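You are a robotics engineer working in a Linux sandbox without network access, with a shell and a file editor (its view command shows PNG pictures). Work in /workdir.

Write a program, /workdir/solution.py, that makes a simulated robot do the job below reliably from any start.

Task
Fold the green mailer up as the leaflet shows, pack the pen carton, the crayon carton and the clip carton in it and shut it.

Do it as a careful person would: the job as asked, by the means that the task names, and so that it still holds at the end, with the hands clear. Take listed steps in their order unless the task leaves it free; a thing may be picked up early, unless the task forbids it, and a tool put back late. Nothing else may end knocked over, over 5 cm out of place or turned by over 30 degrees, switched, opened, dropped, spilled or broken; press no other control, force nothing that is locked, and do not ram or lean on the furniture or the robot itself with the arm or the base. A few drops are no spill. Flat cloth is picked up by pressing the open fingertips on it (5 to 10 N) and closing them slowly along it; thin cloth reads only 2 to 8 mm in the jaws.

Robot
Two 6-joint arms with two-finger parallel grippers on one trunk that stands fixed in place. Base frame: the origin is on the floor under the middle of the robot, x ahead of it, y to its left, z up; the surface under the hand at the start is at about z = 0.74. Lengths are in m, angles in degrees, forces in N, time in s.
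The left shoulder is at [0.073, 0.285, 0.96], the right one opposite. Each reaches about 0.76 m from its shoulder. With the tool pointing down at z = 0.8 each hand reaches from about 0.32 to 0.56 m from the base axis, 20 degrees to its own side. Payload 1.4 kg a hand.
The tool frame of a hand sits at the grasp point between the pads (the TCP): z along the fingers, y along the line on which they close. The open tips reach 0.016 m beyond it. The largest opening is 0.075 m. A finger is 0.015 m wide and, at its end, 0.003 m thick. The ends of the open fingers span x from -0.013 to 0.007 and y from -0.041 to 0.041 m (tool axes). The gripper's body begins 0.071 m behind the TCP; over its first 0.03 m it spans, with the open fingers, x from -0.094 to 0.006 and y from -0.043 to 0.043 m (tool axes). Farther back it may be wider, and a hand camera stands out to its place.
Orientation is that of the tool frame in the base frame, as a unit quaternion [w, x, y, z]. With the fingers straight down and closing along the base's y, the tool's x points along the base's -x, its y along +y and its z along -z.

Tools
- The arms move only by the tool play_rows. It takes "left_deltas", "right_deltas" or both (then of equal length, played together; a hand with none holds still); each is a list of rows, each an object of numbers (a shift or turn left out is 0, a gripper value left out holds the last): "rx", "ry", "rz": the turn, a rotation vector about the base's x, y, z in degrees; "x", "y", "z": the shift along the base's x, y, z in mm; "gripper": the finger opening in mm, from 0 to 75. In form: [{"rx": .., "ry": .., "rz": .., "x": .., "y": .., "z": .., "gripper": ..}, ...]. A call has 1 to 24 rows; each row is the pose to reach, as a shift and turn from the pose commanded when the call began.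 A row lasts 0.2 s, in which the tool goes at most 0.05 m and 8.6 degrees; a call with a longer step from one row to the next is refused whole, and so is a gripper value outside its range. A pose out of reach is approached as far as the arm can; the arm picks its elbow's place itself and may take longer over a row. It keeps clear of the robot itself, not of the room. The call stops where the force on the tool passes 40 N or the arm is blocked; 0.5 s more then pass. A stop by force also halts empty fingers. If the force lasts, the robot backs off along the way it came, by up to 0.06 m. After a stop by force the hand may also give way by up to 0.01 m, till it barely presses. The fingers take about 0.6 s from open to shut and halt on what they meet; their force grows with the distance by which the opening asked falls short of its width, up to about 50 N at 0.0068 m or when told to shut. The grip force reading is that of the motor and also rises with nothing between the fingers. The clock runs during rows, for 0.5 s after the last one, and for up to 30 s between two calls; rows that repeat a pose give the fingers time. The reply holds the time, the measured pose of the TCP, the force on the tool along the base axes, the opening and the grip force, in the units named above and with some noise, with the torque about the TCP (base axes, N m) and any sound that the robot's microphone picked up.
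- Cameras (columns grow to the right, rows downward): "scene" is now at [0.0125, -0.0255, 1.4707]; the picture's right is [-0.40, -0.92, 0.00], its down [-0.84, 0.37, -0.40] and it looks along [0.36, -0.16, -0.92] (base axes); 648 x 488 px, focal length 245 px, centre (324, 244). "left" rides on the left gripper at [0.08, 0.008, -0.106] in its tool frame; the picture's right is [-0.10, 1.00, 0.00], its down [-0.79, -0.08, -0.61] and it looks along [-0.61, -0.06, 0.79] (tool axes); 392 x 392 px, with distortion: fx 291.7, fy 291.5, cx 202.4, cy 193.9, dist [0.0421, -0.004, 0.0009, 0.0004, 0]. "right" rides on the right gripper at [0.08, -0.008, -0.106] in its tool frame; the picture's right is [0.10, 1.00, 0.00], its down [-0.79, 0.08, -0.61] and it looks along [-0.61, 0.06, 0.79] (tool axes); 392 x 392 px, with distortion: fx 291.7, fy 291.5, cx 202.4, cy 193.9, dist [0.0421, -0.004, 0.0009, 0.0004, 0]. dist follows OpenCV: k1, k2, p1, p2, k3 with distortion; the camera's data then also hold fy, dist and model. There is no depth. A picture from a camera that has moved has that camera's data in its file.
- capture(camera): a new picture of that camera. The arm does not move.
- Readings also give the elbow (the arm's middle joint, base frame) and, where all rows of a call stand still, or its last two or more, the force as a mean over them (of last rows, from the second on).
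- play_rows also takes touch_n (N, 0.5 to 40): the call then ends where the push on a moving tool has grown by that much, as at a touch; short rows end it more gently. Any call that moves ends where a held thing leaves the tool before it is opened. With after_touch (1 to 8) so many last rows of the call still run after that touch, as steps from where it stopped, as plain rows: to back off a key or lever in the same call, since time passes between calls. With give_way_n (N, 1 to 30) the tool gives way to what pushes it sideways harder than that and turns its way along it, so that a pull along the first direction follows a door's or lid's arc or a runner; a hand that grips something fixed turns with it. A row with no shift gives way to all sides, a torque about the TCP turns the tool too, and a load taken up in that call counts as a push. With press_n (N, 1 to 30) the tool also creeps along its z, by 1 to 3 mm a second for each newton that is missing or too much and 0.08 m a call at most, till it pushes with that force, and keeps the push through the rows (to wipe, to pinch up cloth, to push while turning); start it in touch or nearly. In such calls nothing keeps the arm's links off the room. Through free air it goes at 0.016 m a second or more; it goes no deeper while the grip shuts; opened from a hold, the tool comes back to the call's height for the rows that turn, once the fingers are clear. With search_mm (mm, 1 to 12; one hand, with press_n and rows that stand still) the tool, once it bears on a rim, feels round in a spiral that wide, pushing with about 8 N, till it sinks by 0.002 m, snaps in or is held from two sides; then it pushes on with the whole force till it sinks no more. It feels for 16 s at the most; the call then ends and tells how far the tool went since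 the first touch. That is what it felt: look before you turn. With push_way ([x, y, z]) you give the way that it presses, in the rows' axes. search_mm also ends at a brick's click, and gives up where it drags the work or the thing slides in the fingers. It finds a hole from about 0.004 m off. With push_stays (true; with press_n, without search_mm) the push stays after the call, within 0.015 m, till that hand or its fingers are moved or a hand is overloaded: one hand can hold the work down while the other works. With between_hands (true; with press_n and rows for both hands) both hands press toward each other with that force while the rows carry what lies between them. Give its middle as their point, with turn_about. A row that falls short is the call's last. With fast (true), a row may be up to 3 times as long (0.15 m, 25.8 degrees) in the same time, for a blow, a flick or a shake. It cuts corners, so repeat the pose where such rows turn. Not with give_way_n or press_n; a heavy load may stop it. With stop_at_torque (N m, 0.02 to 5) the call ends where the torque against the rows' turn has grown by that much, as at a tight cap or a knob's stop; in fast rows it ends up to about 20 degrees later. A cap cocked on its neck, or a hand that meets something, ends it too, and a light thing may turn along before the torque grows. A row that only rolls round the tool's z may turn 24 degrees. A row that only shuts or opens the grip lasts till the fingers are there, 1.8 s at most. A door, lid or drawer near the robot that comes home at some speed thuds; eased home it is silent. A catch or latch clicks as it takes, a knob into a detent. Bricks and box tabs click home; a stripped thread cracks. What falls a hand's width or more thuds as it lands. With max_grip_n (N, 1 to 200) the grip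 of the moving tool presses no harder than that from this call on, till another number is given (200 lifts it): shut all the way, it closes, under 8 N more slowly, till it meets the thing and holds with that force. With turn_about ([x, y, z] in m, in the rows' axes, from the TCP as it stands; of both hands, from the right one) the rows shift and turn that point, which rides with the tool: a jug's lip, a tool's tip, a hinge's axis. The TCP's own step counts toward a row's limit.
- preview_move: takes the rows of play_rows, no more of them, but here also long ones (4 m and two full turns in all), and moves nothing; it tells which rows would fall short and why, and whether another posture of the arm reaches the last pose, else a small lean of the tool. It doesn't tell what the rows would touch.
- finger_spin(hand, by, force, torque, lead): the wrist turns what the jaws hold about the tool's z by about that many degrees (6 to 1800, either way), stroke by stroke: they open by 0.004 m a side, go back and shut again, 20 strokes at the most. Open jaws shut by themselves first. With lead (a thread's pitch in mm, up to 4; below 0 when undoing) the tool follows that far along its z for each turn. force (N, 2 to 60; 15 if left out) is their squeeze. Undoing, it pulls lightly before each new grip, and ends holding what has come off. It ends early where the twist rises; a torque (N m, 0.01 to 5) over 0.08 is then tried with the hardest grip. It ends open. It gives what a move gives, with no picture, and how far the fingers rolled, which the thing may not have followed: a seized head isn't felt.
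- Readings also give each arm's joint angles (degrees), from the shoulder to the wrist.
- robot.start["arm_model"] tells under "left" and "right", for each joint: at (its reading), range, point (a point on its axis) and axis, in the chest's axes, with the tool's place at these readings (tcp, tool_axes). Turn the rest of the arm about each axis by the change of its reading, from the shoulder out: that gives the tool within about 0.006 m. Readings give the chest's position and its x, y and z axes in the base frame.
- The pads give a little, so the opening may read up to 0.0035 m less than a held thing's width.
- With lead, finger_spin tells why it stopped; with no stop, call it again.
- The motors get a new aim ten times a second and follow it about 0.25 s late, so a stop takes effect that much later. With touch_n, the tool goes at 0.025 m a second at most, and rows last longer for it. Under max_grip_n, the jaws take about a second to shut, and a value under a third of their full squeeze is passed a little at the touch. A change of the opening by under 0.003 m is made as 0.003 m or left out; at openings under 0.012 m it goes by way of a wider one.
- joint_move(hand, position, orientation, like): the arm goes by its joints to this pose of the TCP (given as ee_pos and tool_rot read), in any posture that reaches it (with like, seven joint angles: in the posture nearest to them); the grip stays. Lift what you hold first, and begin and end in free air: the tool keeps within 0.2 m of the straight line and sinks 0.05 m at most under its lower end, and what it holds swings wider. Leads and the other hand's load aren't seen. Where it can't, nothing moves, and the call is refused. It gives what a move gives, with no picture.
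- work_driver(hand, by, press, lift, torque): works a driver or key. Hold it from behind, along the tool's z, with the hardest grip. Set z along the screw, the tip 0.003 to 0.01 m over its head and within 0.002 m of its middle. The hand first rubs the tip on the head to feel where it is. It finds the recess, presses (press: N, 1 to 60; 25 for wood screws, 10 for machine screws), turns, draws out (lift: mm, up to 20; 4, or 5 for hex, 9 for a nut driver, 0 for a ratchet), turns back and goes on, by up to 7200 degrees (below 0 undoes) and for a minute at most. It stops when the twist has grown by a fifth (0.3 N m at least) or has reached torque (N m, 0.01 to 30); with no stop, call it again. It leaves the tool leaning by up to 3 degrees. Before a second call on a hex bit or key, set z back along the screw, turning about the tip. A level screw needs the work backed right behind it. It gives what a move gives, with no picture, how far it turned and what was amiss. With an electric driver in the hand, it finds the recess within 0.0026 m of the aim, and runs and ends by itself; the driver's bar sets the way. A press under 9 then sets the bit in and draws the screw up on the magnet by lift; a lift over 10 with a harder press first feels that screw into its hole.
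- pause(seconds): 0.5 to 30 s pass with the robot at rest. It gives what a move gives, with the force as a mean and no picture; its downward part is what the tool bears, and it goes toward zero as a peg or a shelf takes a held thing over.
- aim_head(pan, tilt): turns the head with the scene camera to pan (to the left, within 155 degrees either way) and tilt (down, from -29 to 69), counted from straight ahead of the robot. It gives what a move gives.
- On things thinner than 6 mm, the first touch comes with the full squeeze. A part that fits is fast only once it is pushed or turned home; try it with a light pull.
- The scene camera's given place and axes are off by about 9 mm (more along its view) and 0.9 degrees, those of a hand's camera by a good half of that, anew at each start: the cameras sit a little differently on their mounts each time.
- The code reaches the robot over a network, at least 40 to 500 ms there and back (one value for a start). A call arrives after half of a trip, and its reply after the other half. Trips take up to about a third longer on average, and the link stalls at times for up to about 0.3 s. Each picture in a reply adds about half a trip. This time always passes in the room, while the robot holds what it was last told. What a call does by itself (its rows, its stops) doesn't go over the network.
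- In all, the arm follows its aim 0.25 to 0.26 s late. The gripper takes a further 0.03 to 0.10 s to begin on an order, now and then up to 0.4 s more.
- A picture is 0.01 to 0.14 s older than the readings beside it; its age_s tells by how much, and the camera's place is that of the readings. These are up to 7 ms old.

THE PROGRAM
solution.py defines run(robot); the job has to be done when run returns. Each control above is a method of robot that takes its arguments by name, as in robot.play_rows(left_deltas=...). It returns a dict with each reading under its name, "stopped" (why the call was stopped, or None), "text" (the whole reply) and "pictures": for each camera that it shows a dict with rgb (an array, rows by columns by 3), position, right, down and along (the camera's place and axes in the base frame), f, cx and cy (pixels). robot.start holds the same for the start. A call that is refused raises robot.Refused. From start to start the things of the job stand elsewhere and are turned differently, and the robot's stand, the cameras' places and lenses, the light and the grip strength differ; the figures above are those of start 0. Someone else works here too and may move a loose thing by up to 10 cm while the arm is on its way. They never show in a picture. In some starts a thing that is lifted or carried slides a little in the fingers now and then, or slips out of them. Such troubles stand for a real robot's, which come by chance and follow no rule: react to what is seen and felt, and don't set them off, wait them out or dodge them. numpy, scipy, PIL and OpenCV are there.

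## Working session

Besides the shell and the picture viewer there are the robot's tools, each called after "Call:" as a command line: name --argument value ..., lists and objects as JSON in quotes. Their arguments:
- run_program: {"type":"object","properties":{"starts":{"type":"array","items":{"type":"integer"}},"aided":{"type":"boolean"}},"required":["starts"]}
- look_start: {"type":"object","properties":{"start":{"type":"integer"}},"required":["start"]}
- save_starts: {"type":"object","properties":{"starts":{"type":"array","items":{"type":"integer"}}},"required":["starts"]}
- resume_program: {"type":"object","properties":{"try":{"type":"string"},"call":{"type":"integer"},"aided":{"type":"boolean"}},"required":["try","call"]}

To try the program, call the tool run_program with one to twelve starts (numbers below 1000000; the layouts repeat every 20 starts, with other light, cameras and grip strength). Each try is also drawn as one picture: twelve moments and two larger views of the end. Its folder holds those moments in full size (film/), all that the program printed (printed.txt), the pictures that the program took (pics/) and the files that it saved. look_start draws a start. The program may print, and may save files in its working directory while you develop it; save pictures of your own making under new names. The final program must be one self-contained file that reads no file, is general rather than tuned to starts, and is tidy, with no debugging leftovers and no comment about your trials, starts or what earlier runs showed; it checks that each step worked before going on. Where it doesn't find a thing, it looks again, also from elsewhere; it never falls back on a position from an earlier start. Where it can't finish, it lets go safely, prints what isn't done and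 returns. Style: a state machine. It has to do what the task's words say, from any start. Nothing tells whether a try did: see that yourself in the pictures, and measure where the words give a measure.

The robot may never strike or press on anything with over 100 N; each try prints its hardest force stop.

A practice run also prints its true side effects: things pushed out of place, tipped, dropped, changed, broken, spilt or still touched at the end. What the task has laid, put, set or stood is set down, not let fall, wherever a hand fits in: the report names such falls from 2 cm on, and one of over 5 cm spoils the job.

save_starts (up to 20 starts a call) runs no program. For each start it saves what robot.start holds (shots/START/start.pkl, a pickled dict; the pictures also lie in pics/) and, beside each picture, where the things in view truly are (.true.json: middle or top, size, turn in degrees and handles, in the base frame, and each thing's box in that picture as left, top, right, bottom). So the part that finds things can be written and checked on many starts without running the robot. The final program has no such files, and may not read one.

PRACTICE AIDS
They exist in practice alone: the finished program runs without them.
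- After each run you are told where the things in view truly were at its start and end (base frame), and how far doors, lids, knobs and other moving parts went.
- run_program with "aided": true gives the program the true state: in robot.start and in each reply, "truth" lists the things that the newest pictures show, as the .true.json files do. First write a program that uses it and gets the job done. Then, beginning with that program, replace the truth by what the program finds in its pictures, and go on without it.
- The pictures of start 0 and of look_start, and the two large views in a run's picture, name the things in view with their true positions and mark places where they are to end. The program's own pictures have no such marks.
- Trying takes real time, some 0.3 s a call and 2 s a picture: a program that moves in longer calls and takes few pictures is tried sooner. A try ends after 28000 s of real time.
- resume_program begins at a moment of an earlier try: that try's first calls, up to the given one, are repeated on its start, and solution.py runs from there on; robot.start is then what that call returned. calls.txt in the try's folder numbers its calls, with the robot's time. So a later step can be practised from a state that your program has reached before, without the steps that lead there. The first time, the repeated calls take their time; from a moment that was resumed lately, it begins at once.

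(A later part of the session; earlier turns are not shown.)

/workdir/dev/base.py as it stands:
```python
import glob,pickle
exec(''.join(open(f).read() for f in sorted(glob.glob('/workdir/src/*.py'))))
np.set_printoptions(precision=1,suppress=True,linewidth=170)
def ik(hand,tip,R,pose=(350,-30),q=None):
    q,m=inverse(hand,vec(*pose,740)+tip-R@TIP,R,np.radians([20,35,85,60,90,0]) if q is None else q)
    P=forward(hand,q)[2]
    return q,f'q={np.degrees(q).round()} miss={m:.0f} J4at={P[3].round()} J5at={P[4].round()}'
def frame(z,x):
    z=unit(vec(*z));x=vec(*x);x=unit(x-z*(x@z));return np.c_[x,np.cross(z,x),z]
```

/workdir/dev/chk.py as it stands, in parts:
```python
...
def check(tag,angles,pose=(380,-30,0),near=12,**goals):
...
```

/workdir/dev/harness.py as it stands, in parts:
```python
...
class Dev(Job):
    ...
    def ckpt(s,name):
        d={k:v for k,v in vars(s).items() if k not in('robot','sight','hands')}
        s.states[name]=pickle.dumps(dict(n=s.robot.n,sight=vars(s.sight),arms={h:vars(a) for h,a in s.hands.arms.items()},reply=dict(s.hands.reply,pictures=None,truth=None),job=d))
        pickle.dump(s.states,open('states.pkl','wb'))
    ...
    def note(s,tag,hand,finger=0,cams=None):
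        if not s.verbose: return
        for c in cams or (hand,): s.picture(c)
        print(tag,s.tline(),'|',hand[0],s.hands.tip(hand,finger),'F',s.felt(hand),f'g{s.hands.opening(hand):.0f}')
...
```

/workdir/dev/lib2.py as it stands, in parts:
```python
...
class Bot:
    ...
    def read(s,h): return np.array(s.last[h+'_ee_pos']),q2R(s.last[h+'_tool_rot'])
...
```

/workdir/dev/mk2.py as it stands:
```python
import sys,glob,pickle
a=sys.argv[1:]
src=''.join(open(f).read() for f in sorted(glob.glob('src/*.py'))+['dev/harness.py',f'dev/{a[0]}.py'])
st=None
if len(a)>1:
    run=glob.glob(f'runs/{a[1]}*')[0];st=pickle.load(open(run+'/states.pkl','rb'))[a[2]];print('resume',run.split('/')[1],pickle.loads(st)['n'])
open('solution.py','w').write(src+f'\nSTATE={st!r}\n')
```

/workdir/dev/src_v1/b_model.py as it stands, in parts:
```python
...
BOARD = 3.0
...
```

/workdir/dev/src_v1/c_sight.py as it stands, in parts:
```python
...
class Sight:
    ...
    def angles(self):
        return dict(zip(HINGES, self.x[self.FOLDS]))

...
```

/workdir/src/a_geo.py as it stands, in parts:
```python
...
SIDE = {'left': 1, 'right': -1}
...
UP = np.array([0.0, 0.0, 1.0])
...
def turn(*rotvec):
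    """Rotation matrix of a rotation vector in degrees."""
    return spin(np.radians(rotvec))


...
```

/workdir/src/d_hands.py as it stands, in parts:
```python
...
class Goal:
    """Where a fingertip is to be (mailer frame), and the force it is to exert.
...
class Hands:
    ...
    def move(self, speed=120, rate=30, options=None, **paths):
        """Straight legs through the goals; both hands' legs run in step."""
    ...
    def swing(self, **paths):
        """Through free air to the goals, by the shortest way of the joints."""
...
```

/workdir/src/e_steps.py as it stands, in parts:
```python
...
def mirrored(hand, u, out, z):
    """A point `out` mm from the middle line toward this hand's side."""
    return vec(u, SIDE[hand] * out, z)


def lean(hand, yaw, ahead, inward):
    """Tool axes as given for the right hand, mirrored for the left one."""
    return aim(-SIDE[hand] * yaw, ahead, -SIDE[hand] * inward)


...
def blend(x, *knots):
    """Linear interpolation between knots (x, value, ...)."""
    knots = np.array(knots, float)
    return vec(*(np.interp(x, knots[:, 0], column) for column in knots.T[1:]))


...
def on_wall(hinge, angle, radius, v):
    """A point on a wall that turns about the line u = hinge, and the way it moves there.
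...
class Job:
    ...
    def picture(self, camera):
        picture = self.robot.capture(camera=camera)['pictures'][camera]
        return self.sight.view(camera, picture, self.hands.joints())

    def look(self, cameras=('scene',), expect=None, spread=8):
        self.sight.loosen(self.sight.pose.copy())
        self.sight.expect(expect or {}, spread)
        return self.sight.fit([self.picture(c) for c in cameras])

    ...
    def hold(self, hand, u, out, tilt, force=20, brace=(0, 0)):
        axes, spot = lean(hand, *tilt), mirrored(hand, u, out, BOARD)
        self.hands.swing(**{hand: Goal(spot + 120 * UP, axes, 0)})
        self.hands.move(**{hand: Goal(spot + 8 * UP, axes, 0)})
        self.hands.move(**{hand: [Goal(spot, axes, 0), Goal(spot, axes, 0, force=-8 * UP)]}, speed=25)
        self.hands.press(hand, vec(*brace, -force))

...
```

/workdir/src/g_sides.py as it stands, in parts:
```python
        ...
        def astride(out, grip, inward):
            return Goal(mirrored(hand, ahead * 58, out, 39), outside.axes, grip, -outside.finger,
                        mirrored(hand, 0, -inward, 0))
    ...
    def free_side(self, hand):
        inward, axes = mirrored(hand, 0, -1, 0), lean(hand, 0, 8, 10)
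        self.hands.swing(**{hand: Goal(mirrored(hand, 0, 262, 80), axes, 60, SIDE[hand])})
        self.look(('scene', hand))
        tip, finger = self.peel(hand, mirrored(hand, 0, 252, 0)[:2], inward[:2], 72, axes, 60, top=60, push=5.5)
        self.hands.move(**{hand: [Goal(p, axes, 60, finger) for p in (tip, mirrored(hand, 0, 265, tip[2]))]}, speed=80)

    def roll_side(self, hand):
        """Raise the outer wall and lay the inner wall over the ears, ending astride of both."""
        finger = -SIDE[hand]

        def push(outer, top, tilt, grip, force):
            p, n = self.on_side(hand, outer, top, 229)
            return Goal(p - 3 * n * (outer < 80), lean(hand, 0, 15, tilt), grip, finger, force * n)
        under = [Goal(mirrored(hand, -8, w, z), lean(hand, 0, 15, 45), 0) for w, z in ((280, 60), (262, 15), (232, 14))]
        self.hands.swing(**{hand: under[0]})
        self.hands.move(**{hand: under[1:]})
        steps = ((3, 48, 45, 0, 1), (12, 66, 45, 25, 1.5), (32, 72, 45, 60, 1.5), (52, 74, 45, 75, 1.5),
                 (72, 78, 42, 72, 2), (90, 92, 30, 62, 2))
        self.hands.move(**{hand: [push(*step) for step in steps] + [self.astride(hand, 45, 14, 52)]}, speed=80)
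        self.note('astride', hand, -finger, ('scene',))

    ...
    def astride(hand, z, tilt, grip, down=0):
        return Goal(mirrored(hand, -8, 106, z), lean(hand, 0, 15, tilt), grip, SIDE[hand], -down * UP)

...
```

Call:
resume_program --try "039_start8" --call 84 --aided true

```text
start 8: the program ran to its end; ended at 257 s after 98 calls; force stops 0; side effects: none; picture: runs/055_start8/film.png
truly, at the start (base frame, m): green mailer middle [0.373, -0.047, 0.741], turned -86.0 degrees; pen carton middle [0.566, 0.187, 0.748], turned -64.0 degrees; green mailer inside top [0.377, -0.047, 0.743], turned -86.0 degrees; crayon carton middle [0.404, 0.281, 0.748], turned -97.0 degrees; clip carton middle [0.422, -0.38, 0.749], turned -116.0 degrees; green mailer right front ear middle [0.291, -0.179, 0.741], turned to -0.0 degrees (shut 90.0, open 0.0); green mailer front wall middle [0.28, -0.054, 0.741], turned to 0.0 degrees (shut 90.0, open 0.0); green mailer right outer wall middle [0.383, -0.187, 0.741], turned to -0.0 degrees (shut 90.0, open 0.0); green mailer right wall top middle [0.386, -0.226, 0.741], turned to 0.0 degrees (shut 90.0, open 0.0); green mailer right inner wall middle [0.389, -0.265, 0.741], turned to 0.0 degrees (shut 90.0, open 0.0); green mailer right back ear middle [0.473, -0.165, 0.741], turned to 0.0 degrees (shut 90.0, open 0.0); green mailer back wall middle [0.466, -0.04, 0.741], turned to -0.0 degrees (shut 90.0, open 0.0); green mailer left front ear middle [0.272, 0.071, 0.741], turned to -0.0 degrees (shut 90.0, open 0.0); green mailer left outer wall middle [0.363, 0.093, 0.741], turned to -0.0 degrees (shut 90.0, open 0.0); green mailer right lid wing middle [0.565, -0.152, 0.741], turned to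 0.0 degrees (shut 90.0, open 0.0); green mailer left back ear middle [0.455, 0.085, 0.741], turned to 0.0 degrees (shut 90.0, open 0.0)
truly, at the end (base frame, m): green mailer middle [0.397, -0.049, 0.741], turned -78.0 degrees; pen carton middle [0.566, 0.187, 0.748], turned -64.0 degrees; green mailer inside top [0.401, -0.048, 0.743], turned -78.0 degrees; crayon carton middle [0.404, 0.281, 0.748], turned -97.0 degrees; clip carton middle [0.422, -0.38, 0.749], turned -116.0 degrees; green mailer left inner wall middle [0.352, 0.165, 0.742], turned to -0.0 degrees (shut 90.0, open 0.0); green mailer right front ear middle [0.35, -0.187, 0.772], turned to -0.0 degrees (shut 90.0, open 0.0); green mailer left wall top middle [0.36, 0.127, 0.742], turned to -0.0 degrees (shut 90.0, open 0.0); green mailer right inner wall middle [0.441, -0.264, 0.742], turned to -0.0 degrees (shut 90.0, open 0.0); green mailer left lid wing middle [0.49, 0.092, 0.851], turned to 0.2 degrees (shut 90.0, open 0.0); green mailer right wall top middle [0.433, -0.225, 0.742], turned to -0.0 degrees (shut 90.0, open 0.0); green mailer left front ear middle [0.299, 0.058, 0.772], turned to 0.1 degrees (shut 90.0, open 0.0); green mailer left outer wall middle [0.368, 0.088, 0.742], turned to 0.0 degrees (shut 90.0, open 0.0); green mailer left back ear middle [0.442, 0.088, 0.773], turned to -1.3 degrees (shut 90.0, open 0.0); green mailer right outer wall middle [0.425, -0.186, 0.742], turned to 0.0 degrees (shut 90.0, open 0.0); green mailer right back ear middle [0.492, -0.157, 0.773], turned to 1.2 degrees (shut 90.0, open 0.0)
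truly, parts that move: green mailer right front ear turns from 90 (shut) to 0 (open) degrees: -0 at the start, -0 to -0 on the way, -0 at the end; green mailer front wall turns from 90 (shut) to 0 (open) degrees: 0 at the start, 0 to 119 on the way, 60.8 at the end; green mailer right outer wall turns from 90 (shut) to 0 (open) degrees: -0 at the start, -0 to 1.6 on the way, 0 at the end; green mailer right wall top turns from 90 (shut) to 0 (open) degrees: 0 at the start, 0 to 0 on the way, -0 at the end; green mailer right inner wall turns from 90 (shut) to 0 (open) degrees: 0 at the start, 0 to 0 on the way, -0 at the end; green mailer right back ear turns from 90 (shut) to 0 (open) degrees: 0 at the start, -2.5 to 1.4 on the way, 1.2 at the end; green mailer back wall turns from 90 (shut) to 0 (open) degrees: -0 at the start, -0.3 to 136 on the way, 64.3 at the end; green mailer left front ear turns from 90 (shut) to 0 (open) degrees: -0 at the start, -0 to 0.1 on the way, 0.1 at the end
  look bw=16 fw=21 lid=4 rlw=35 @366,-45,2 | est [359.7 -35.6   4.5] 0.69 
up bw=102 fw=21 lid=5 rlw=15 @366,-45,2 | r [  25.  -107.8  111.7] F [-1.7  3.4 -2. ] g20
  look bw=44 fw=21 rlw=20 @367,-45,2 | est [359.7 -35.7   4.5] 0.84 
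  a121/119+0.0 bw=122 fw=21 lid=-10 rlw=20 tf=-4 @368,-44,4 | r [ 25.6 -58.4  67.4] F [-5.2  0.5 -2.7] g0
  a129/132+-0.6 bw=130 fw=21 lid=-20 rlw=20 tf=-6 @368,-44,4 | r [ 18.  -58.4  59.8] F [-6.8  0.7 -4.9] g0
  a137/140+-0.4 bw=136 fw=21 lbe=-2 lid=-29 rbe=-2 rlw=20 tf=-6 @368,-44,4 | r [ 12.2 -58.9  52.9] F [-6.6  1.2 -6.3] g0
steep bw=135 fw=21 lbe=-2 lid=-27 rbe=-2 rlw=20 tf=-6 @368,-44,4 | r [ 31.4 -56.6  35.9] F [-5.1  0.5 -5.5] g0
flat bw=101 fw=21 lid=-11 rlw=20 @368,-44,4 | r [ 62.4 -75.8  -1.5] F [-16.8   1.8  -7.3] g0
eased bw=100 fw=21 lid=-11 rlw=20 @368,-45,4 | r [ 68.8 -72.8   8. ] F [-0.9 -0.2  0.2] g0
  look rlw=20 @366,-43,3 | est [358.9 -31.6   5.4] 0.62 fw~21 bw~70 lid~-12
  look rlw=20 @382,-44,1 | est [375.3 -32.6   3.4] 0.92 fw~17 bw~67 lid~-14
  look bw=65 fw=21 lid=-10 @382,-45,1 | est [374.6 -32.7   3.4] 0.87 tf~-2 rlw~21
engaged bw=65 fw=24 lid=-10 @382,-45,1 | r [-116.9  -63.4   11. ] F [ 2.2  0.4 -1.9] g50
up bw=65 fw=66 lid=-10 @397,-52,9 | r [-57.  -76.7  57. ] F [ 6.8  2.4 -4.3] g34
  a106/104+0.0 bw=66 fw=73 lid=-10 @401,-53,11 | r [-42.8 -76.8  55.1] F [ 5.7  1.8 -2.9] g34
  a121/120+-0.6 bw=66 fw=89 lid=-10 @402,-53,11 | r [-27.  -74.2  53.6] F [ 7.7  2.  -6.7] g34
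  a136/135+-1.0 bw=66 fw=107 lid=-10 @402,-53,11 | r [-11.8 -72.1  47. ] F [ 8.2  2.  -9.3] g34
  a146/145+-1.5 bw=66 fw=119 lid=-10 @402,-53,11 | r [ -6.2 -72.5  38. ] F [ 7.9  1.8 -9.8] g34
steep bw=66 fw=71 lid=-10 @402,-53,11 | r [-36.1 -87.3  15.8] F [-0.8 -0.6  0.9] g34
flat bw=66 fw=61 lid=-10 @402,-53,11 | r [ -51.3 -100.     1.5] F [-10.5  -5.4   3. ] g33
eased bw=66 fw=64 lid=-10 @402,-53,11 | r [-43.9 -95.4  12.2] F [-0.1 -0.   0.2] g34
  look  @397,-49,12 | est [389.1 -36.1  13.7] 0.68 fw~61 bw~65 lid~-12 rlw~20
```

```bash
cd /workdir && cat dev/z11.py dev/z12.py; cat runs/052*/printed.txt | cut -c1-200; cat runs/049*/printed.txt | cut -c1-200; cat runs/043*/printed.txt | cut -c1-200
```

```text
def job(j):
    H=j.hands;axes=lean('left',90,0,8)
    def on(out,z,grip,down,u=0): return Goal(mirrored('left',u,out,z),axes,grip,0,-down*UP)
    H.swing(left=on(110,130,75,0));j.look(('scene','left'))
    H.move(left=on(111,82,75,0));j.note('over','left',0,('left',))
    H.move(left=[on(111,73,75,0),on(111,72,75,5)],speed=25);j.note('on','left',0,('scene','left'));j.ckpt('on')
    H.move(left=[on(111,71,64,12)]*2,speed=25);j.note('pressed','left',0,('scene',))
    hand='right';finger=1
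    def push(outer, top, tilt, grip, force):
        p, n = j.on_side(hand, outer, top, 229)
        return Goal(p - 3 * n * (outer < 80), lean(hand, 0, 15, tilt), grip, finger, force * n)
    under = [Goal(mirrored(hand, -8, w, z), lean(hand, 0, 15, 45), 0) for w, z in ((280, 60), (262, 15), (232, 14))]
    H.move(right=under)
    H.move(right=[push(*s) for s in ((3, 48, 45, 0, 1), (12, 66, 45, 25, 1.5), (32, 72, 45, 60, 1.5), (52, 74, 45, 75, 1.5),(72, 78, 42, 72, 2))],speed=80)
    j.note('half','right',1,('scene',));j.ckpt('half')
    for z,g,f in ((69,54,17),(67,44,19),(65,34,20),(64,24,20)):
        H.move(left=[on(110,z,g,f)]*2,speed=25);j.note(f'draw{g}','left',0,('scene',))
    j.picture('left');j.ckpt('drawn')
    H.move(right=[push(88, 92, 30, 62, 1),j.astride(hand,45,14,52)],speed=80);j.note('astride','right',0,('scene',));j.ckpt('astride')
    for z,t,g in ((38,7,42),(32,0,26),(30,0,14),(30,0,0)):
        try: H.move(right=[j.astride(hand,z,t,g)]*2,speed=40)
        except Trouble as e: print(e)
        j.note(f'pinch{g}','right',0,('scene',))
    j.picture('left');j.picture('right');j.ckpt('pinched')
def job(j):
    H=j.hands
    p,n=on_wall(-56.5,180-145,60,85);ax=lean('left',90,8,32)
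    H.swing(left=Goal(p+90*UP,ax,0));H.move(left=Goal(p+12*UP,ax,0));H.move(left=[Goal(p+2*n,ax,0),Goal(p+2*n,ax,0,force=-8*UP)],speed=25)
    j.note('L on','left',0,('scene',));j.ckpt('both')
    for f in (20,30):
        for h in HANDS:
            H.press(h,vec(1.5,0,-f));j.note(f'{h}{f}',h,0,('scene',));print(H.reply['left_ft_force'],H.reply['right_ft_force'])
    j.ckpt('pressed')
    H.ease('left');j.lift('left',height=120);H.resync('left');j.note('L off','left',0,('scene',))
    H.ease('right');j.note('eased','right',1,('scene',))
    ax=lean('right',90,25,8)
    H.move(right=[Goal((-30,-60,62),ax,38,1),Goal((-60,-60,66),ax,38,1),Goal((-95,-60,66),ax,38,1),Goal((-95,-60,130),ax,38,1)],speed=80);H.resync('right')
    j.look(('scene','right'),{'front wall':88,'right front ear':-25,'left front ear':-25});j.ckpt('over')
  a122/119+0.0 bw=122 fw=21 lid=-9 rlw=20 tf=-3 @368,-45,3 | r [ 24.7 -63.3  65.8] F [-4.9  0.7 -2.6] g0
  a131/133+-0.8 bw=130 fw=21 lid=-19 rlw=20 tf=-6 @368,-45,3 | r [ 16.2 -63.   59.5] F [-6.5  1.1 -5.4] g0
  a138/142+-0.8 bw=137 fw=21 lbe=-4 lid=-28 rbe=-4 rlw=20 tf=-6 @368,-45,3 | r [ 10.8 -63.7  52.3] F [-6.4  1.8 -7. ] g0
  !! 114 {'left hand out of reach, approached as far as the arm can': 'row 6 (row 6: the arm would meet the other arm; short by 0.011 m and 0.0 degrees)'}
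TROUBLE a move was broken off: row 6 (row 6: the arm would meet the other arm; short by 0.011 m and 0.0 degrees)
  look bw=75 fw=72 lbe=70 lfe=71 lid=-14 rfe=75 riw=15 @391,-45,5 | est [383.  -32.7   6.7] 0.7 rbe~73 rwt~4 rlw~21
astride bw=68 fw=67 lbe=70 lfe=71 rbe=109 rfe=109 riw=48 rlw=20 row=96 rwt=60 @391,-45,5 | r [  -6.3 -103.8   50.2] F [ 0.8  0.8 -4.9] g52
pinch42 bw=67 fw=67 lbe=70 lfe=71 rbe=88 rfe=88 riw=77 rlw=20 row=88 rwt=56 @391,-45,5 | r [ -6.7 -83.7  46.9] F [ 0.7  0.5 -4.1] g42
  !! 262 {'stopped in row 4 (right hand)': 'the held thing left the tool; the commanded pose is now the measured one'}
TROUBLE a move was broken off: stopped in row 4 (right hand): the held thing left the tool; the commanded pose is now the measured one
  look bw=61 fw=63 lid=-13 rfe=72 rlw=38 @390,-46,4 | est [382.5 -32.7   5.7] 0.77 rbe~70 row~3 riw~26
under bw=61 fw=63 rbe=70 rfe=72 riw=27 rwt=4 @390,-46,4 | r [  -1.8 -232.6   12.5] F [ 0.4  1.  -0.3] g0
(3, 48, 45, 0, 1) bw=61 fw=63 rbe=70 rfe=72 riw=39 row=4 rwt=9 @390,-46,4 | r [  -2.5 -213.5   41.5] F [0.2 1.5 0. ] g0
(12, 66, 45, 25, 1.5) bw=61 fw=63 rbe=70 rfe=72 riw=50 row=14 rwt=13 @390,-46,4 | r [  -2.9 -193.4   63.1] F [0.2 2.  0.1] g23
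(32, 72, 45, 60, 1.5) bw=61 fw=63 rbe=70 rfe=72 riw=56 row=33 rwt=15 @390,-46,4 | r [  -0.1 -161.6   90.1] F [ 0.3  1.9 -0.7] g59
(52, 74, 45, 75, 1.5) bw=61 fw=63 rbe=70 rfe=72 riw=57 row=51 rwt=16 @390,-46,4 | r [   0.5 -128.   103.1] F [ 0.5  2.8 -2.4] g72
(72, 78, 42, 72, 2) bw=61 fw=63 rbe=79 rfe=80 riw=61 row=72 rwt=17 @390,-46,4 | r [  0.1 -87.9 101.9] F [ 0.2  1.9 -3. ] g72
(90, 92, 30, 62, 2) bw=61 fw=63 rbe=90 rfe=90 riw=79 row=90 rwt=18 @390,-46,4 | r [ -0.2 -55.5  77.9] F [-0.   0.3 -2.3] g62
(45, 16, 54) bw=61 fw=63 rbe=95 rfe=96 riw=93 row=93 rwt=16 @390,-46,4 | r [   1.4 -100.    49.3] F [ 0.1  1.6 -3.5] g52
(38, 7, 42) bw=61 fw=63 rbe=91 rfe=91 riw=116 rlw=38 row=91 rwt=15 @390,-46,4 | r [  1.7 -99.9  44.7] F [ 0.2  1.4 -4.3] g40
(32, 0, 26) bw=61 fw=63 rbe=90 rfe=90 riw=125 rlw=38 row=90 rwt=25 @390,-46,4 | r [   1.5 -102.1   42. ] F [ 0.6  1.2 -6.7] g27
(30, 0, 14) bw=61 fw=63 rbe=90 rfe=90 riw=124 rlw=38 row=90 rwt=31 @390,-46,4 | r [   1.9 -103.2   41.9] F [ 1.   0.7 -7.8] g23
(30, 0, 0) bw=61 fw=63 rbe=90 rfe=89 riw=122 rlw=38 row=90 rwt=34 @390,-46,4 | r [   2.6 -104.4   42.5] F [ 1.2  0.  -5.7] g22
open bw=61 fw=63 rbe=90 rfe=90 riw=122 rlw=38 row=90 rwt=25 @390,-46,4 | r [  3.8 -91.8  38.8] F [ 0.6 -0.9 -4.7] g40
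  look bw=61 fw=63 rfe=72 riw=71 row=50 rwt=14 @390,-46,4 | est [383.  -32.7   5.8] 0.7 lid~-13 rbe~71 rlw~37
```

```bash
cd /workdir && cat > dev/z15.py <<'E'
def job(j):
    H=j.hands;h='right'
    j.hold('left',0,45,(80,5,25),18,(0,-2));j.look()
    j.verbose=False;j.free_side(h);j.verbose=True;j.look(('scene','right'),{'right wall top':4,'right inner wall':27})
    j.roll_side(h);j.ckpt('astride')
    for z,t,g in ((38,7,42),(32,0,26),(30,0,18),(30,0,12),(30,0,8),(30,0,0)):
        try: H.move(right=[j.astride(h,z,t,g)]*2,speed=40)
        except Trouble as e: print(e)
        j.note(f'pinch{g}',h,0,('scene',));print(H.reply['right_grasp_force'],H.sounds)
    j.picture('right');j.ckpt('pinched')
    H.move(right=[j.astride(h,30,0,30)]*2,speed=40);j.note('open',h,0,('scene','right'))
E
python dev/mk2.py z15 039 drag
```

```text
resume 039_start8 34
```

Call:
resume_program --try "039_start8" --call 34 --aided true

```text
start 8: the program ran to its end; ended at 92 s after 36 calls; force stops 0; side effects: pen mailer is still touched; pen mailer right side is still touched; picture: runs/056_start8/film.png
truly, at the start (base frame, m): green mailer middle [0.373, -0.047, 0.741], turned -86.0 degrees; pen carton middle [0.566, 0.187, 0.748], turned -64.0 degrees; green mailer inside top [0.377, -0.047, 0.743], turned -86.0 degrees; crayon carton middle [0.404, 0.281, 0.748], turned -97.0 degrees; clip carton middle [0.422, -0.38, 0.749], turned -116.0 degrees; green mailer right front ear middle [0.291, -0.179, 0.741], turned to -0.0 degrees (shut 90.0, open 0.0); green mailer front wall middle [0.28, -0.054, 0.741], turned to 0.0 degrees (shut 90.0, open 0.0); green mailer right outer wall middle [0.383, -0.187, 0.741], turned to -0.0 degrees (shut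 90.0, open 0.0); green mailer right wall top middle [0.386, -0.226, 0.741], turned to 0.0 degrees (shut 90.0, open 0.0); green mailer right inner wall middle [0.389, -0.265, 0.741], turned to 0.0 degrees (shut 90.0, open 0.0); green mailer right back ear middle [0.473, -0.165, 0.741], turned to 0.0 degrees (shut 90.0, open 0.0); green mailer back wall middle [0.466, -0.04, 0.741], turned to -0.0 degrees (shut 90.0, open 0.0); green mailer left front ear middle [0.272, 0.071, 0.741], turned to -0.0 degrees (shut 90.0, open 0.0); green mailer left outer wall middle [0.363, 0.093, 0.741], turned to -0.0 degrees (shut 90.0, open 0.0); green mailer right lid wing middle [0.565, -0.152, 0.741], turned to 0.0 degrees (shut 90.0, open 0.0); green mailer left back ear middle [0.455, 0.085, 0.741], turned to 0.0 degrees (shut 90.0, open 0.0)
truly, at the end (base frame, m): green mailer middle [0.368, -0.045, 0.741], turned -88.0 degrees; pen carton middle [0.566, 0.187, 0.748], turned -64.0 degrees; green mailer inside top [0.372, -0.045, 0.743], turned -88.0 degrees; crayon carton middle [0.404, 0.281, 0.748], turned -97.0 degrees; clip carton middle [0.422, -0.38, 0.749], turned -116.0 degrees; green mailer right outer wall middle [0.371, -0.126, 0.771], turned to 126.1 degrees (shut 90.0, open 0.0); green mailer right wall top middle [0.37, -0.103, 0.803], turned to 0.7 degrees (shut 90.0, open 0.0); green mailer left outer wall middle [0.363, 0.095, 0.741], turned to 0.0 degrees (shut 90.0, open 0.0); green mailer right inner wall middle [0.369, -0.077, 0.833], turned to 4.5 degrees (shut 90.0, open 0.0); green mailer right front ear middle [0.281, -0.173, 0.742], turned to 0.0 degrees (shut 90.0, open 0.0); green mailer front wall middle [0.275, -0.048, 0.742], turned to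 0.0 degrees (shut 90.0, open 0.0); green mailer back wall middle [0.461, -0.042, 0.741], turned to 0.0 degrees (shut 90.0, open 0.0); green mailer right back ear middle [0.464, -0.167, 0.742], turned to 0.0 degrees (shut 90.0, open 0.0); green mailer left front ear middle [0.272, 0.077, 0.742], turned to 0.0 degrees (shut 90.0, open 0.0); green mailer left back ear middle [0.455, 0.084, 0.742], turned to 0.0 degrees (shut 90.0, open 0.0); green mailer left wall top middle [0.362, 0.135, 0.742], turned to 0.0 degrees (shut 90.0, open 0.0)
truly, parts that move: green mailer right front ear turns from 90 (shut) to 0 (open) degrees: -0 at the start, -0 to -0 on the way, 0 at the end; green mailer front wall turns from 90 (shut) to 0 (open) degrees: 0 at the start, 0 to 0 on the way, 0 at the end; green mailer right outer wall turns from 90 (shut) to 0 (open) degrees: -0 at the start, -0 to 137.3 on the way, 126.1 at the end; green mailer right wall top turns from 90 (shut) to 0 (open) degrees: 0 at the start, -7.6 to 22.1 on the way, 0.7 at the end; green mailer right inner wall turns from 90 (shut) to 0 (open) degrees: 0 at the start, -6.2 to 35.2 on the way, 4.5 at the end; green mailer right back ear turns from 90 (shut) to 0 (open) degrees: 0 at the start, 0 to 0 on the way, 0 at the end; green mailer back wall turns from 90 (shut) to 0 (open) degrees: -0 at the start, -0 to -0 on the way, 0 at the end; green mailer left front ear turns from 90 (shut) to 0 (open) degrees: -0 at the start, -0 to -0 on the way, 0 at the end
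  look  @368,-45,2 | est [360.2 -36.4   3.7] 0.98 
  look  @368,-45,2 | est [360.2 -36.5   3.7] 0.81 
  look riw=12 rwt=5 @368,-45,2 | est [360.1 -36.9   3.7] 0.76 
astride riw=-4 row=132 @368,-45,2 | r [  -4.3 -101.7   49. ] F [ 0.5  0.5 -4.5] g52
pinch42 riw=-6 row=137 rwt=-8 @368,-45,2 | r [ -3.7 -73.6  49.1] F [ 0.7 -1.  -5.6] g42
0.5 []
pinch26 riw=2 row=130 rwt=-2 @368,-45,2 | r [ -3.2 -92.5  35. ] F [-0.4  0.1 -1.3] g27
0.1 []
pinch18 riw=3 row=125 @368,-45,2 | r [ -4.  -96.1  32.1] F [-0.  -0.  -3.1] g18
0.1 []
pinch12 riw=3 row=114 @368,-45,2 | r [  -4.9 -100.6   30.6] F [-0.3  0.2 -1. ] g13
0.1 []
pinch8 riw=3 row=109 @368,-45,2 | r [  -6.5 -102.5   29.1] F [-0.6  0.1  1.3] g9
0.1 []
pinch0 riw=4 row=109 @368,-45,2 | r [  -7.2 -104.    28.9] F [-0.3 -0.1  1.6] g0
43.1 []
open riw=4 row=126 @368,-45,2 | r [  -9.8 -101.8   28.2] F [-0.6  1.8  1.4] g30
```

```bash
cd /workdir && python dev/show.py 056 0:12 300; ls runs/056_start8/film
```

```text
runs/056_start8 12
00_0s.png
01_15s.png
02_29s.png
03_41s.png
04_47s.png
05_58s.png
06_72s.png
07_82s.png
08_85s.png
09_88s.png
10_90s.png
11_92s.png
```

View /workdir/v/a.png

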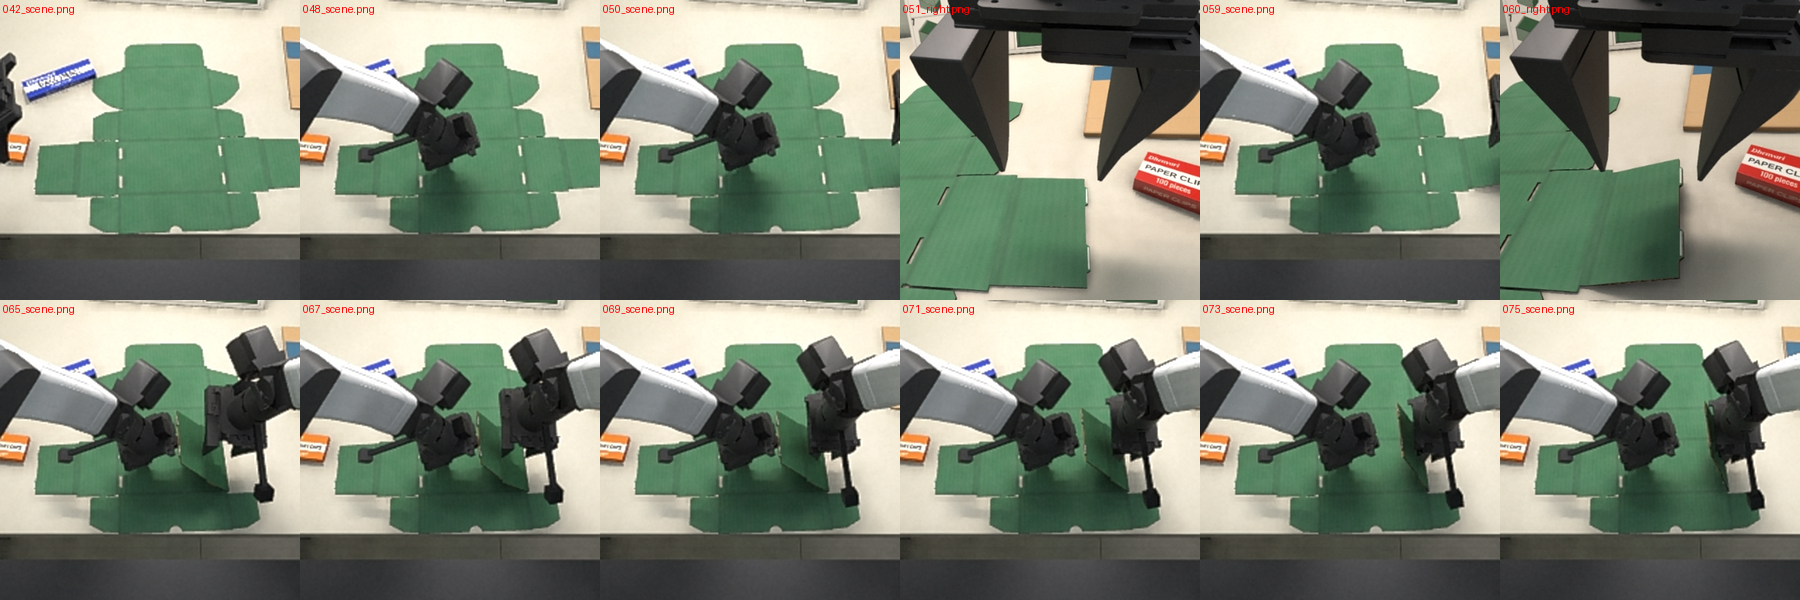

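```bash
cd /workdir && python - <<'E'
s=open('src/g_sides.py').read()
s=s.replace('''    def roll_side(self, hand):''','''    def curl_side(self, hand):
        """Push the inner wall up by its edge till it leans over, so that it stays raised."""
        start = self.sight.angles[f'{hand} wall top'] + self.sight.angles[f'{hand} inner wall']
        depth, inward = min(72 * np.sin(np.radians(start)) - 5, 15), mirrored(hand, 0, -1, 0)

        def push(angle, loaded=True, back=0, up=0):
            a = np.radians(angle)
            out, n = UP * np.sin(a) - inward * np.cos(a), UP * np.cos(a) + inward * np.sin(a)
            axes = lean(hand, 0, 8, blend(angle, (20, 14), (60, 18))[0])
            way = axes[:, 2] if axes[:, 2] @ n < 0 else -out
            normal, radial = blend(angle, (start, 0, 2), (start + 15, 1.3, 3), (60, 1.8, 2), (90, 2.2, 0.5), (130, 2.5, 0))
            tip = mirrored(hand, -5, 180, BOARD / 2) + 72 * out - 1.5 * n + depth * way - back * inward + up * UP
            return Goal(tip, axes, 60, SIDE[hand], loaded * (normal * n - radial * out))
        self.hands.move(**{hand: [push(start, False, 12, 30), push(start, False, 12)]}, speed=80)
        self.hands.move(**{hand: [push(start, False), push(start)]}, speed=50)
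        self.note('engaged', hand, SIDE[hand], ('scene',))
        self.hands.move(**{hand: [push(a) for a in np.linspace(start, 125, 10)[1:]]})
        self.note('curled', hand, SIDE[hand], ('scene',))
        self.hands.move(**{hand: [push(90, False), push(55, False, 15), push(55, False, 30, 50)]})

    def roll_side(self, hand):''')
s=s.replace('''        under = [Goal(mirrored(hand, -8, w, z), lean(hand, 0, 15, 45), 0) for w, z in ((280, 60), (262, 15), (232, 14))]
        self.hands.swing(**{hand: under[0]})
        self.hands.move(**{hand: under[1:]})
        steps = ((3, 48, 45, 0, 1), (12, 66, 45, 25, 1.5), (32, 72, 45, 60, 1.5), (52, 74, 45, 75, 1.5),''','''        under = [Goal(mirrored(hand, -8, w, z), lean(hand, 0, 15, 45), 0) for w, z in ((275, 90), (245, 36))]
        self.hands.swing(**{hand: under[0]})
        self.hands.move(**{hand: under[1:]})
        steps = ((3, 56, 45, 0, 1), (12, 68, 45, 25, 1.5), (32, 72, 45, 60, 1.5), (52, 74, 45, 75, 1.5),''')
open('src/g_sides.py','w').write(s)
s=open('dev/z15.py').read()
s=s.replace("    j.roll_side(h)","    j.ckpt('freed');j.curl_side(h);j.look(('scene',),{'right wall top':10,'right inner wall':45});j.ckpt('curled')\n    j.roll_side(h)")
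open('dev/z15.py','w').write(s)
E
python dev/mk2.py z15 039 drag
```

```text
resume 039_start8 34
```

Call:
resume_program --try "039_start8" --call 34 --aided true

```text
start 8: the program ran to its end; ended at 101 s after 43 calls; force stops 0; side effects: pen mailer is still touched; picture: runs/057_start8/film.png
truly, at the start (base frame, m): green mailer middle [0.373, -0.047, 0.741], turned -86.0 degrees; pen carton middle [0.566, 0.187, 0.748], turned -64.0 degrees; green mailer inside top [0.377, -0.047, 0.743], turned -86.0 degrees; crayon carton middle [0.404, 0.281, 0.748], turned -97.0 degrees; clip carton middle [0.422, -0.38, 0.749], turned -116.0 degrees; green mailer right front ear middle [0.291, -0.179, 0.741], turned to -0.0 degrees (shut 90.0, open 0.0); green mailer front wall middle [0.28, -0.054, 0.741], turned to 0.0 degrees (shut 90.0, open 0.0); green mailer right outer wall middle [0.383, -0.187, 0.741], turned to -0.0 degrees (shut 90.0, open 0.0); green mailer right wall top middle [0.386, -0.226, 0.741], turned to 0.0 degrees (shut 90.0, open 0.0); green mailer right inner wall middle [0.389, -0.265, 0.741], turned to 0.0 degrees (shut 90.0, open 0.0); green mailer right back ear middle [0.473, -0.165, 0.741], turned to 0.0 degrees (shut 90.0, open 0.0); green mailer back wall middle [0.466, -0.04, 0.741], turned to -0.0 degrees (shut 90.0, open 0.0); green mailer left front ear middle [0.272, 0.071, 0.741], turned to -0.0 degrees (shut 90.0, open 0.0); green mailer left outer wall middle [0.363, 0.093, 0.741], turned to -0.0 degrees (shut 90.0, open 0.0); green mailer right lid wing middle [0.565, -0.152, 0.741], turned to 0.0 degrees (shut 90.0, open 0.0); green mailer left back ear middle [0.455, 0.085, 0.741], turned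 to 0.0 degrees (shut 90.0, open 0.0)
truly, at the end (base frame, m): green mailer middle [0.368, -0.045, 0.741], turned -88.0 degrees; pen carton middle [0.566, 0.187, 0.748], turned -64.0 degrees; green mailer inside top [0.372, -0.045, 0.743], turned -88.0 degrees; crayon carton middle [0.404, 0.281, 0.748], turned -97.0 degrees; clip carton middle [0.422, -0.38, 0.749], turned -116.0 degrees; green mailer right outer wall middle [0.373, -0.185, 0.742], turned to 0.0 degrees (shut 90.0, open 0.0); green mailer left outer wall middle [0.363, 0.095, 0.741], turned to 0.0 degrees (shut 90.0, open 0.0); green mailer right front ear middle [0.281, -0.173, 0.742], turned to 0.0 degrees (shut 90.0, open 0.0); green mailer right wall top middle [0.374, -0.225, 0.742], turned to 4.0 degrees (shut 90.0, open 0.0); green mailer right inner wall middle [0.375, -0.241, 0.776], turned to 64.8 degrees (shut 90.0, open 0.0); green mailer front wall middle [0.275, -0.048, 0.742], turned to 0.0 degrees (shut 90.0, open 0.0); green mailer back wall middle [0.461, -0.041, 0.741], turned to 0.0 degrees (shut 90.0, open 0.0); green mailer right back ear middle [0.464, -0.167, 0.742], turned to 0.0 degrees (shut 90.0, open 0.0); green mailer left front ear middle [0.272, 0.077, 0.742], turned to 0.0 degrees (shut 90.0, open 0.0); green mailer left back ear middle [0.455, 0.084, 0.742], turned to 0.0 degrees (shut 90.0, open 0.0); green mailer left wall top middle [0.361, 0.135, 0.742], turned to 0.0 degrees (shut 90.0, open 0.0)
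truly, parts that move: green mailer right front ear turns from 90 (shut) to 0 (open) degrees: -0 at the start, -0 to -0 on the way, 0 at the end; green mailer front wall turns from 90 (shut) to 0 (open) degrees: 0 at the start, 0 to 0 on the way, 0 at the end; green mailer right outer wall turns from 90 (shut) to 0 (open) degrees: -0 at the start, -0 to 9.7 on the way, 0 at the end; green mailer right wall top turns from 90 (shut) to 0 (open) degrees: 0 at the start, 0 to 16.9 on the way, 4 at the end; green mailer right inner wall turns from 90 (shut) to 0 (open) degrees: 0 at the start, 0 to 109.2 on the way, 64.8 at the end; green mailer right back ear turns from 90 (shut) to 0 (open) degrees: 0 at the start, 0 to 0 on the way, 0 at the end; green mailer back wall turns from 90 (shut) to 0 (open) degrees: -0 at the start, -0 to -0 on the way, 0 at the end; green mailer left front ear turns from 90 (shut) to 0 (open) degrees: -0 at the start, -0 to -0 on the way, 0 at the end
  look  @368,-45,2 | est [360.2 -36.4   3.7] 0.98 
  look  @368,-45,2 | est [360.2 -36.5   3.7] 0.81 
  look riw=17 rwt=2 @368,-45,2 | est [360.2 -36.9   3.7] 0.77 
engaged riw=17 rwt=2 @368,-45,2 | r [  -4.9 -244.     7.8] F [ 0.2  2.5 -2.4] g60
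curled riw=109 row=10 rwt=17 @368,-45,2 | r [  -5.  -149.1   47.6] F [ 0.   2.7 -2.7] g60
  look riw=54 rwt=5 @368,-45,2 | est [360.2 -36.7   3.7] 0.98 
astride riw=65 rwt=4 @368,-45,2 | r [  -8.2 -107.    43.8] F [-0.3  0.   0. ] g52
pinch42 riw=65 rwt=4 @368,-45,2 | r [ -8.4 -84.5  39.6] F [-0.1 -0.1 -0.1] g42
0.1 []
pinch26 riw=65 rwt=4 @368,-45,2 | r [ -9.4 -92.   30.9] F [-0.3 -0.5  1.6] g26
0.0 []
pinch18 riw=65 rwt=4 @368,-45,2 | r [-11.4 -96.3  27.6] F [ 0.1 -0.6  0. ] g18
0.0 []
pinch12 riw=65 rwt=4 @368,-45,2 | r [ -10.3 -100.3   27. ] F [ 0.1 -0.3  0.8] g12
0.1 []
pinch8 riw=65 rwt=4 @368,-45,2 | r [  -9.5 -101.9   27.2] F [-0.1 -0.2  1.4] g8
0.0 []
pinch0 riw=65 rwt=4 @368,-45,2 | r [  -8.7 -105.    28.1] F [-0.  -0.1  1.3] g0
43.3 []
open riw=65 rwt=4 @368,-45,2 | r [ -7.  -91.1  30.7] F [-0.   0.1 -0.9] g30
```

```bash
cd /workdir && python - <<'E'
s=open('src/g_sides.py').read()
s=s.replace("def curl_side(self, hand):","def curl_side(self, hand, end=72):").replace("np.linspace(start, 125, 10)[1:]","np.linspace(start, end, 6)[1:]").replace("[push(90, False), push(55, False, 15), push(55, False, 30, 50)]","[push(35, False), push(30, False, 25)]")
s=s.replace("for w, z in ((275, 90), (245, 36))]\n        self.hands.swing(**{hand: under[0]})\n        self.hands.move(**{hand: under[1:]})\n        steps = ((3, 56, 45, 0, 1), (12, 68,","for w, z in ((280, 60), (268, 15), (232, 14))]\n        self.hands.swing(**{hand: under[0]})\n        self.hands.move(**{hand: under[1]})\n        self.hands.move(**{hand: under[2]}, speed=80)\n        steps = ((3, 48, 45, 0, 1), (12, 66,")
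open('src/g_sides.py','w').write(s)
s=open('dev/z15.py').read().split('\n')
open('dev/z15.py','w').write('\n'.join(s[:2]+s[4:]).replace("j.ckpt('freed');",""))
E
cat dev/z15.py; python dev/mk2.py z15 057 freed
```

```text
def job(j):
    H=j.hands;h='right'
    j.curl_side(h);j.look(('scene',),{'right wall top':10,'right inner wall':45});j.ckpt('curled')
    j.roll_side(h);j.ckpt('astride')
    for z,t,g in ((38,7,42),(32,0,26),(30,0,18),(30,0,12),(30,0,8),(30,0,0)):
        try: H.move(right=[j.astride(h,z,t,g)]*2,speed=40)
        except Trouble as e: print(e)
        j.note(f'pinch{g}',h,0,('scene',));print(H.reply['right_grasp_force'],H.sounds)
    j.picture('right');j.ckpt('pinched')
    H.move(right=[j.astride(h,30,0,30)]*2,speed=40);j.note('open',h,0,('scene','right'))
resume 057_start8 50
```

Call:
resume_program --try "057_start8" --call 50 --aided true

```text
start 8: the program ran to its end; ended at 101 s after 28 calls; force stops 0; side effects: pen mailer is still touched; picture: runs/058_start8/film.png
truly, at the start (base frame, m): green mailer middle [0.373, -0.047, 0.741], turned -86.0 degrees; pen carton middle [0.566, 0.187, 0.748], turned -64.0 degrees; green mailer inside top [0.377, -0.047, 0.743], turned -86.0 degrees; crayon carton middle [0.404, 0.281, 0.748], turned -97.0 degrees; clip carton middle [0.422, -0.38, 0.749], turned -116.0 degrees; green mailer right front ear middle [0.291, -0.179, 0.741], turned to -0.0 degrees (shut 90.0, open 0.0); green mailer front wall middle [0.28, -0.054, 0.741], turned to 0.0 degrees (shut 90.0, open 0.0); green mailer right outer wall middle [0.383, -0.187, 0.741], turned to -0.0 degrees (shut 90.0, open 0.0); green mailer right wall top middle [0.386, -0.226, 0.741], turned to 0.0 degrees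 (shut 90.0, open 0.0); green mailer right inner wall middle [0.389, -0.265, 0.741], turned to 0.0 degrees (shut 90.0, open 0.0); green mailer right back ear middle [0.473, -0.165, 0.741], turned to 0.0 degrees (shut 90.0, open 0.0); green mailer back wall middle [0.466, -0.04, 0.741], turned to -0.0 degrees (shut 90.0, open 0.0); green mailer left front ear middle [0.272, 0.071, 0.741], turned to -0.0 degrees (shut 90.0, open 0.0); green mailer left outer wall middle [0.363, 0.093, 0.741], turned to -0.0 degrees (shut 90.0, open 0.0); green mailer right lid wing middle [0.565, -0.152, 0.741], turned to 0.0 degrees (shut 90.0, open 0.0); green mailer left back ear middle [0.455, 0.085, 0.741], turned to 0.0 degrees (shut 90.0, open 0.0)
truly, at the end (base frame, m): green mailer middle [0.371, -0.048, 0.741], turned -87.0 degrees; pen carton middle [0.566, 0.187, 0.748], turned -64.0 degrees; green mailer inside top [0.375, -0.048, 0.743], turned -87.0 degrees; crayon carton middle [0.404, 0.281, 0.748], turned -97.0 degrees; clip carton middle [0.422, -0.38, 0.749], turned -116.0 degrees; green mailer right outer wall middle [0.377, -0.188, 0.741], turned to -0.0 degrees (shut 90.0, open 0.0); green mailer left outer wall middle [0.364, 0.092, 0.741], turned to 0.0 degrees (shut 90.0, open 0.0); green mailer right front ear middle [0.285, -0.177, 0.742], turned to 0.0 degrees (shut 90.0, open 0.0); green mailer right wall top middle [0.379, -0.227, 0.742], turned to 3.7 degrees (shut 90.0, open 0.0); green mailer right inner wall middle [0.38, -0.244, 0.776], turned to 65.4 degrees (shut 90.0, open 0.0); green mailer back wall middle [0.464, -0.043, 0.741], turned to 0.0 degrees (shut 90.0, open 0.0); green mailer front wall middle [0.278, -0.052, 0.742], turned to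 0.3 degrees (shut 90.0, open 0.0); green mailer left back ear middle [0.456, 0.082, 0.742], turned to 1.2 degrees (shut 90.0, open 0.0); green mailer left front ear middle [0.273, 0.073, 0.742], turned to 1.1 degrees (shut 90.0, open 0.0); green mailer right back ear middle [0.468, -0.168, 0.742], turned to 0.0 degrees (shut 90.0, open 0.0); green mailer left wall top middle [0.362, 0.132, 0.742], turned to 0.0 degrees (shut 90.0, open 0.0)
truly, parts that move: green mailer right front ear turns from 90 (shut) to 0 (open) degrees: -0 at the start, -0 to -0 on the way, 0 at the end; green mailer front wall turns from 90 (shut) to 0 (open) degrees: 0 at the start, 0 to 0.3 on the way, 0.3 at the end; green mailer right outer wall turns from 90 (shut) to 0 (open) degrees: -0 at the start, -0 to 13.5 on the way, -0 at the end; green mailer right wall top turns from 90 (shut) to 0 (open) degrees: 0 at the start, -0.4 to 16.2 on the way, 3.7 at the end; green mailer right inner wall turns from 90 (shut) to 0 (open) degrees: 0 at the start, 0 to 65.4 on the way, 65.4 at the end; green mailer right back ear turns from 90 (shut) to 0 (open) degrees: 0 at the start, 0 to 0 on the way, 0 at the end; green mailer back wall turns from 90 (shut) to 0 (open) degrees: -0 at the start, -0.1 to -0 on the way, 0 at the end; green mailer left front ear turns from 90 (shut) to 0 (open) degrees: -0 at the start, -0 to 1.4 on the way, 1.1 at the end
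engaged riw=17 rwt=2 @368,-45,2 | r [  -4.6 -244.2    8. ] F [ 0.2  2.5 -1.9] g60
curled riw=54 row=3 rwt=16 @368,-45,2 | r [  -4.8 -197.4   56. ] F [-0.2  2.3 -0.9] g60
  look riw=24 rwt=4 @368,-45,2 | est [360.2 -36.7   3.7] 0.92 
astride riw=65 rwt=4 @371,-48,3 | r [  -8.4 -106.3   43.7] F [-0.3 -0.2  0.2] g52
pinch42 riw=65 rwt=4 @371,-48,3 | r [ -9.2 -83.6  39.4] F [-0.3 -0.5  1.3] g41
0.0 []
pinch26 riw=65 rwt=4 @371,-48,3 | r [ -9.  -91.9  31.9] F [-0.  -0.3  0.1] g26
0.1 []
pinch18 riw=65 rwt=4 @371,-48,3 | r [-10.2 -96.9  28.2] F [ 0.2 -0.4 -1.1] g18
0.1 []
pinch12 riw=65 rwt=4 @371,-48,3 | r [ -9.5 -99.7  27.8] F [ 0.2 -0.3  0. ] g12
0.1 []
pinch8 riw=65 rwt=4 @371,-48,3 | r [  -9.3 -101.8   27.3] F [-0.  -0.3  1.5] g8
0.1 []
pinch0 riw=65 rwt=4 @371,-48,3 | r [  -7.8 -105.1   29.3] F [ 0.  -0.1  0.7] g0
43.4 []
open riw=65 rwt=4 @371,-48,3 | r [ -7.6 -91.3  29. ] F [-0.1 -0.1 -0.2] g30
```

```bash
cd /workdir && cat > dev/k11.py <<'E'
exec(open('dev/chk.py').read())
def grip(th,gam,yaw,v=-55,r=50):
    p,n=on_wall(-56.5,180-th,r,v)
    return Goal(p,turn(0,th-90,0)@lean('right',yaw,0,gam),0,0,-8*UP)
for yaw in(90,-90):
  for gam in (15,30,45):
    for th in (50,60,110,120,130,140):
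        check(f'yaw{yaw} g{gam} th{th}',{'front wall':th,'back wall':68,'lid':-12,'right lid wing':20},(385,-35,0),near=10,right=grip(th,gam,yaw))
E
python dev/k11.py | sed 's/tip[-+]1>fw:[0-9]*//g; s/f[-+]1>fw:[0-9]*//g; s/  */ /g'
```

```text
yaw90 g15 th50: [r robot3 ]
yaw90 g15 th60: [r robot22 ]
yaw90 g15 th110: [r ]
yaw90 g15 th120: [r ]
yaw90 g15 th130: [r IK 0.]: [ 26. 68. 52. 88. 60. -67.]]
yaw90 g15 th140: [r IK 4.]: [ 24. 90. 9. 88. 57. -70.]]
yaw90 g30 th50: [r J3lim7 robot-7 ]
yaw90 g30 th60: [r robot12 ]
yaw90 g30 th110: [r ]
yaw90 g30 th120: [r ]
yaw90 g30 th130: [r J4lim9 ]
yaw90 g30 th140: [r IK 4.]: [ 19. 77. 42. 88. 46. -73.]]
yaw90 g45 th50: [r J3lim1 robot-10 ]
yaw90 g45 th60: [r J3lim7 robot10 ]
yaw90 g45 th110: [r ]
yaw90 g45 th120: [r ]
yaw90 g45 th130: [r body>rlw:10 motor>rlw:2 ]
yaw90 g45 th140: [r J4lim3 camz27 body>bw:0 body>lid:0 body>rbe:0 body>rlw:0 motor>lid:9 motor>rlw:0 root>lid:9 root>rlw:3 ]
yaw-90 g15 th50: [r IK 0.]: [ 43. 17. 169. -47. 103. 118.]]
yaw-90 g15 th60: [r IK 5.]: [ 37. 9. 161. -23. 95. 118.]]
yaw-90 g15 th110: [r J6lim8 f+1>rfe:6 f-1>rfe:6 ]
yaw-90 g15 th120: [r J6lim10 f+1>rfe:6 f-1>rfe:6 ]
yaw-90 g15 th130: [r J4lim7 body>rlw:8 f+1>rfe:6 f-1>rfe:6 motor>rlw:3 ]
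yaw-90 g15 th140: [r IK 4.]: [ 16. 74. 54. 88. 63. 101.]]
yaw-90 g30 th50: [r J3lim2 robot-4 bodyz34 f+1>rfe:0 f-1>rfe:0 ]
yaw-90 g30 th60: [r J6lim6 robot21 f+1>rfe:0 f-1>rfe:0 ]
yaw-90 g30 th110: [r J6lim12 f+1>rfe:0 f-1>rfe:0 ]
yaw-90 g30 th120: [r f+1>rfe:0 f-1>rfe:0 ]
yaw-90 g30 th130: [r bodyz34 f+1>rfe:0 f-1>rfe:0 ]
yaw-90 g30 th140: [r J4lim2 bodyz19 body>bw:5 body>rbe:0 body>rlw:3 cam>lid:0 f+1>rfe:0 f-1>rfe:0 motor>rlw:3 root>rlw:2 ]
yaw-90 g45 th50: [r J4lim4 robot11 bodyz8 f+1>rfe:0 f-1>rfe:0 ]
yaw-90 g45 th60: [r J3lim11 robot34 bodyz19 f+1>rfe:0 f-1>rfe:0 ]
yaw-90 g45 th110: [r bodyz29 f+1>rfe:0 f-1>rfe:0 ]
yaw-90 g45 th120: [r bodyz19 f+1>rfe:0 f-1>rfe:0 ]
yaw-90 g45 th130: [r bodyz8 f+1>rfe:0 f-1>rfe:0 ]
yaw-90 g45 th140: [r bodyz-2 body>rbe:1 cam>lid:1 cam>rlw:1 f+1>rfe:0 f-1>rfe:0 root>rbe:10 ]
```

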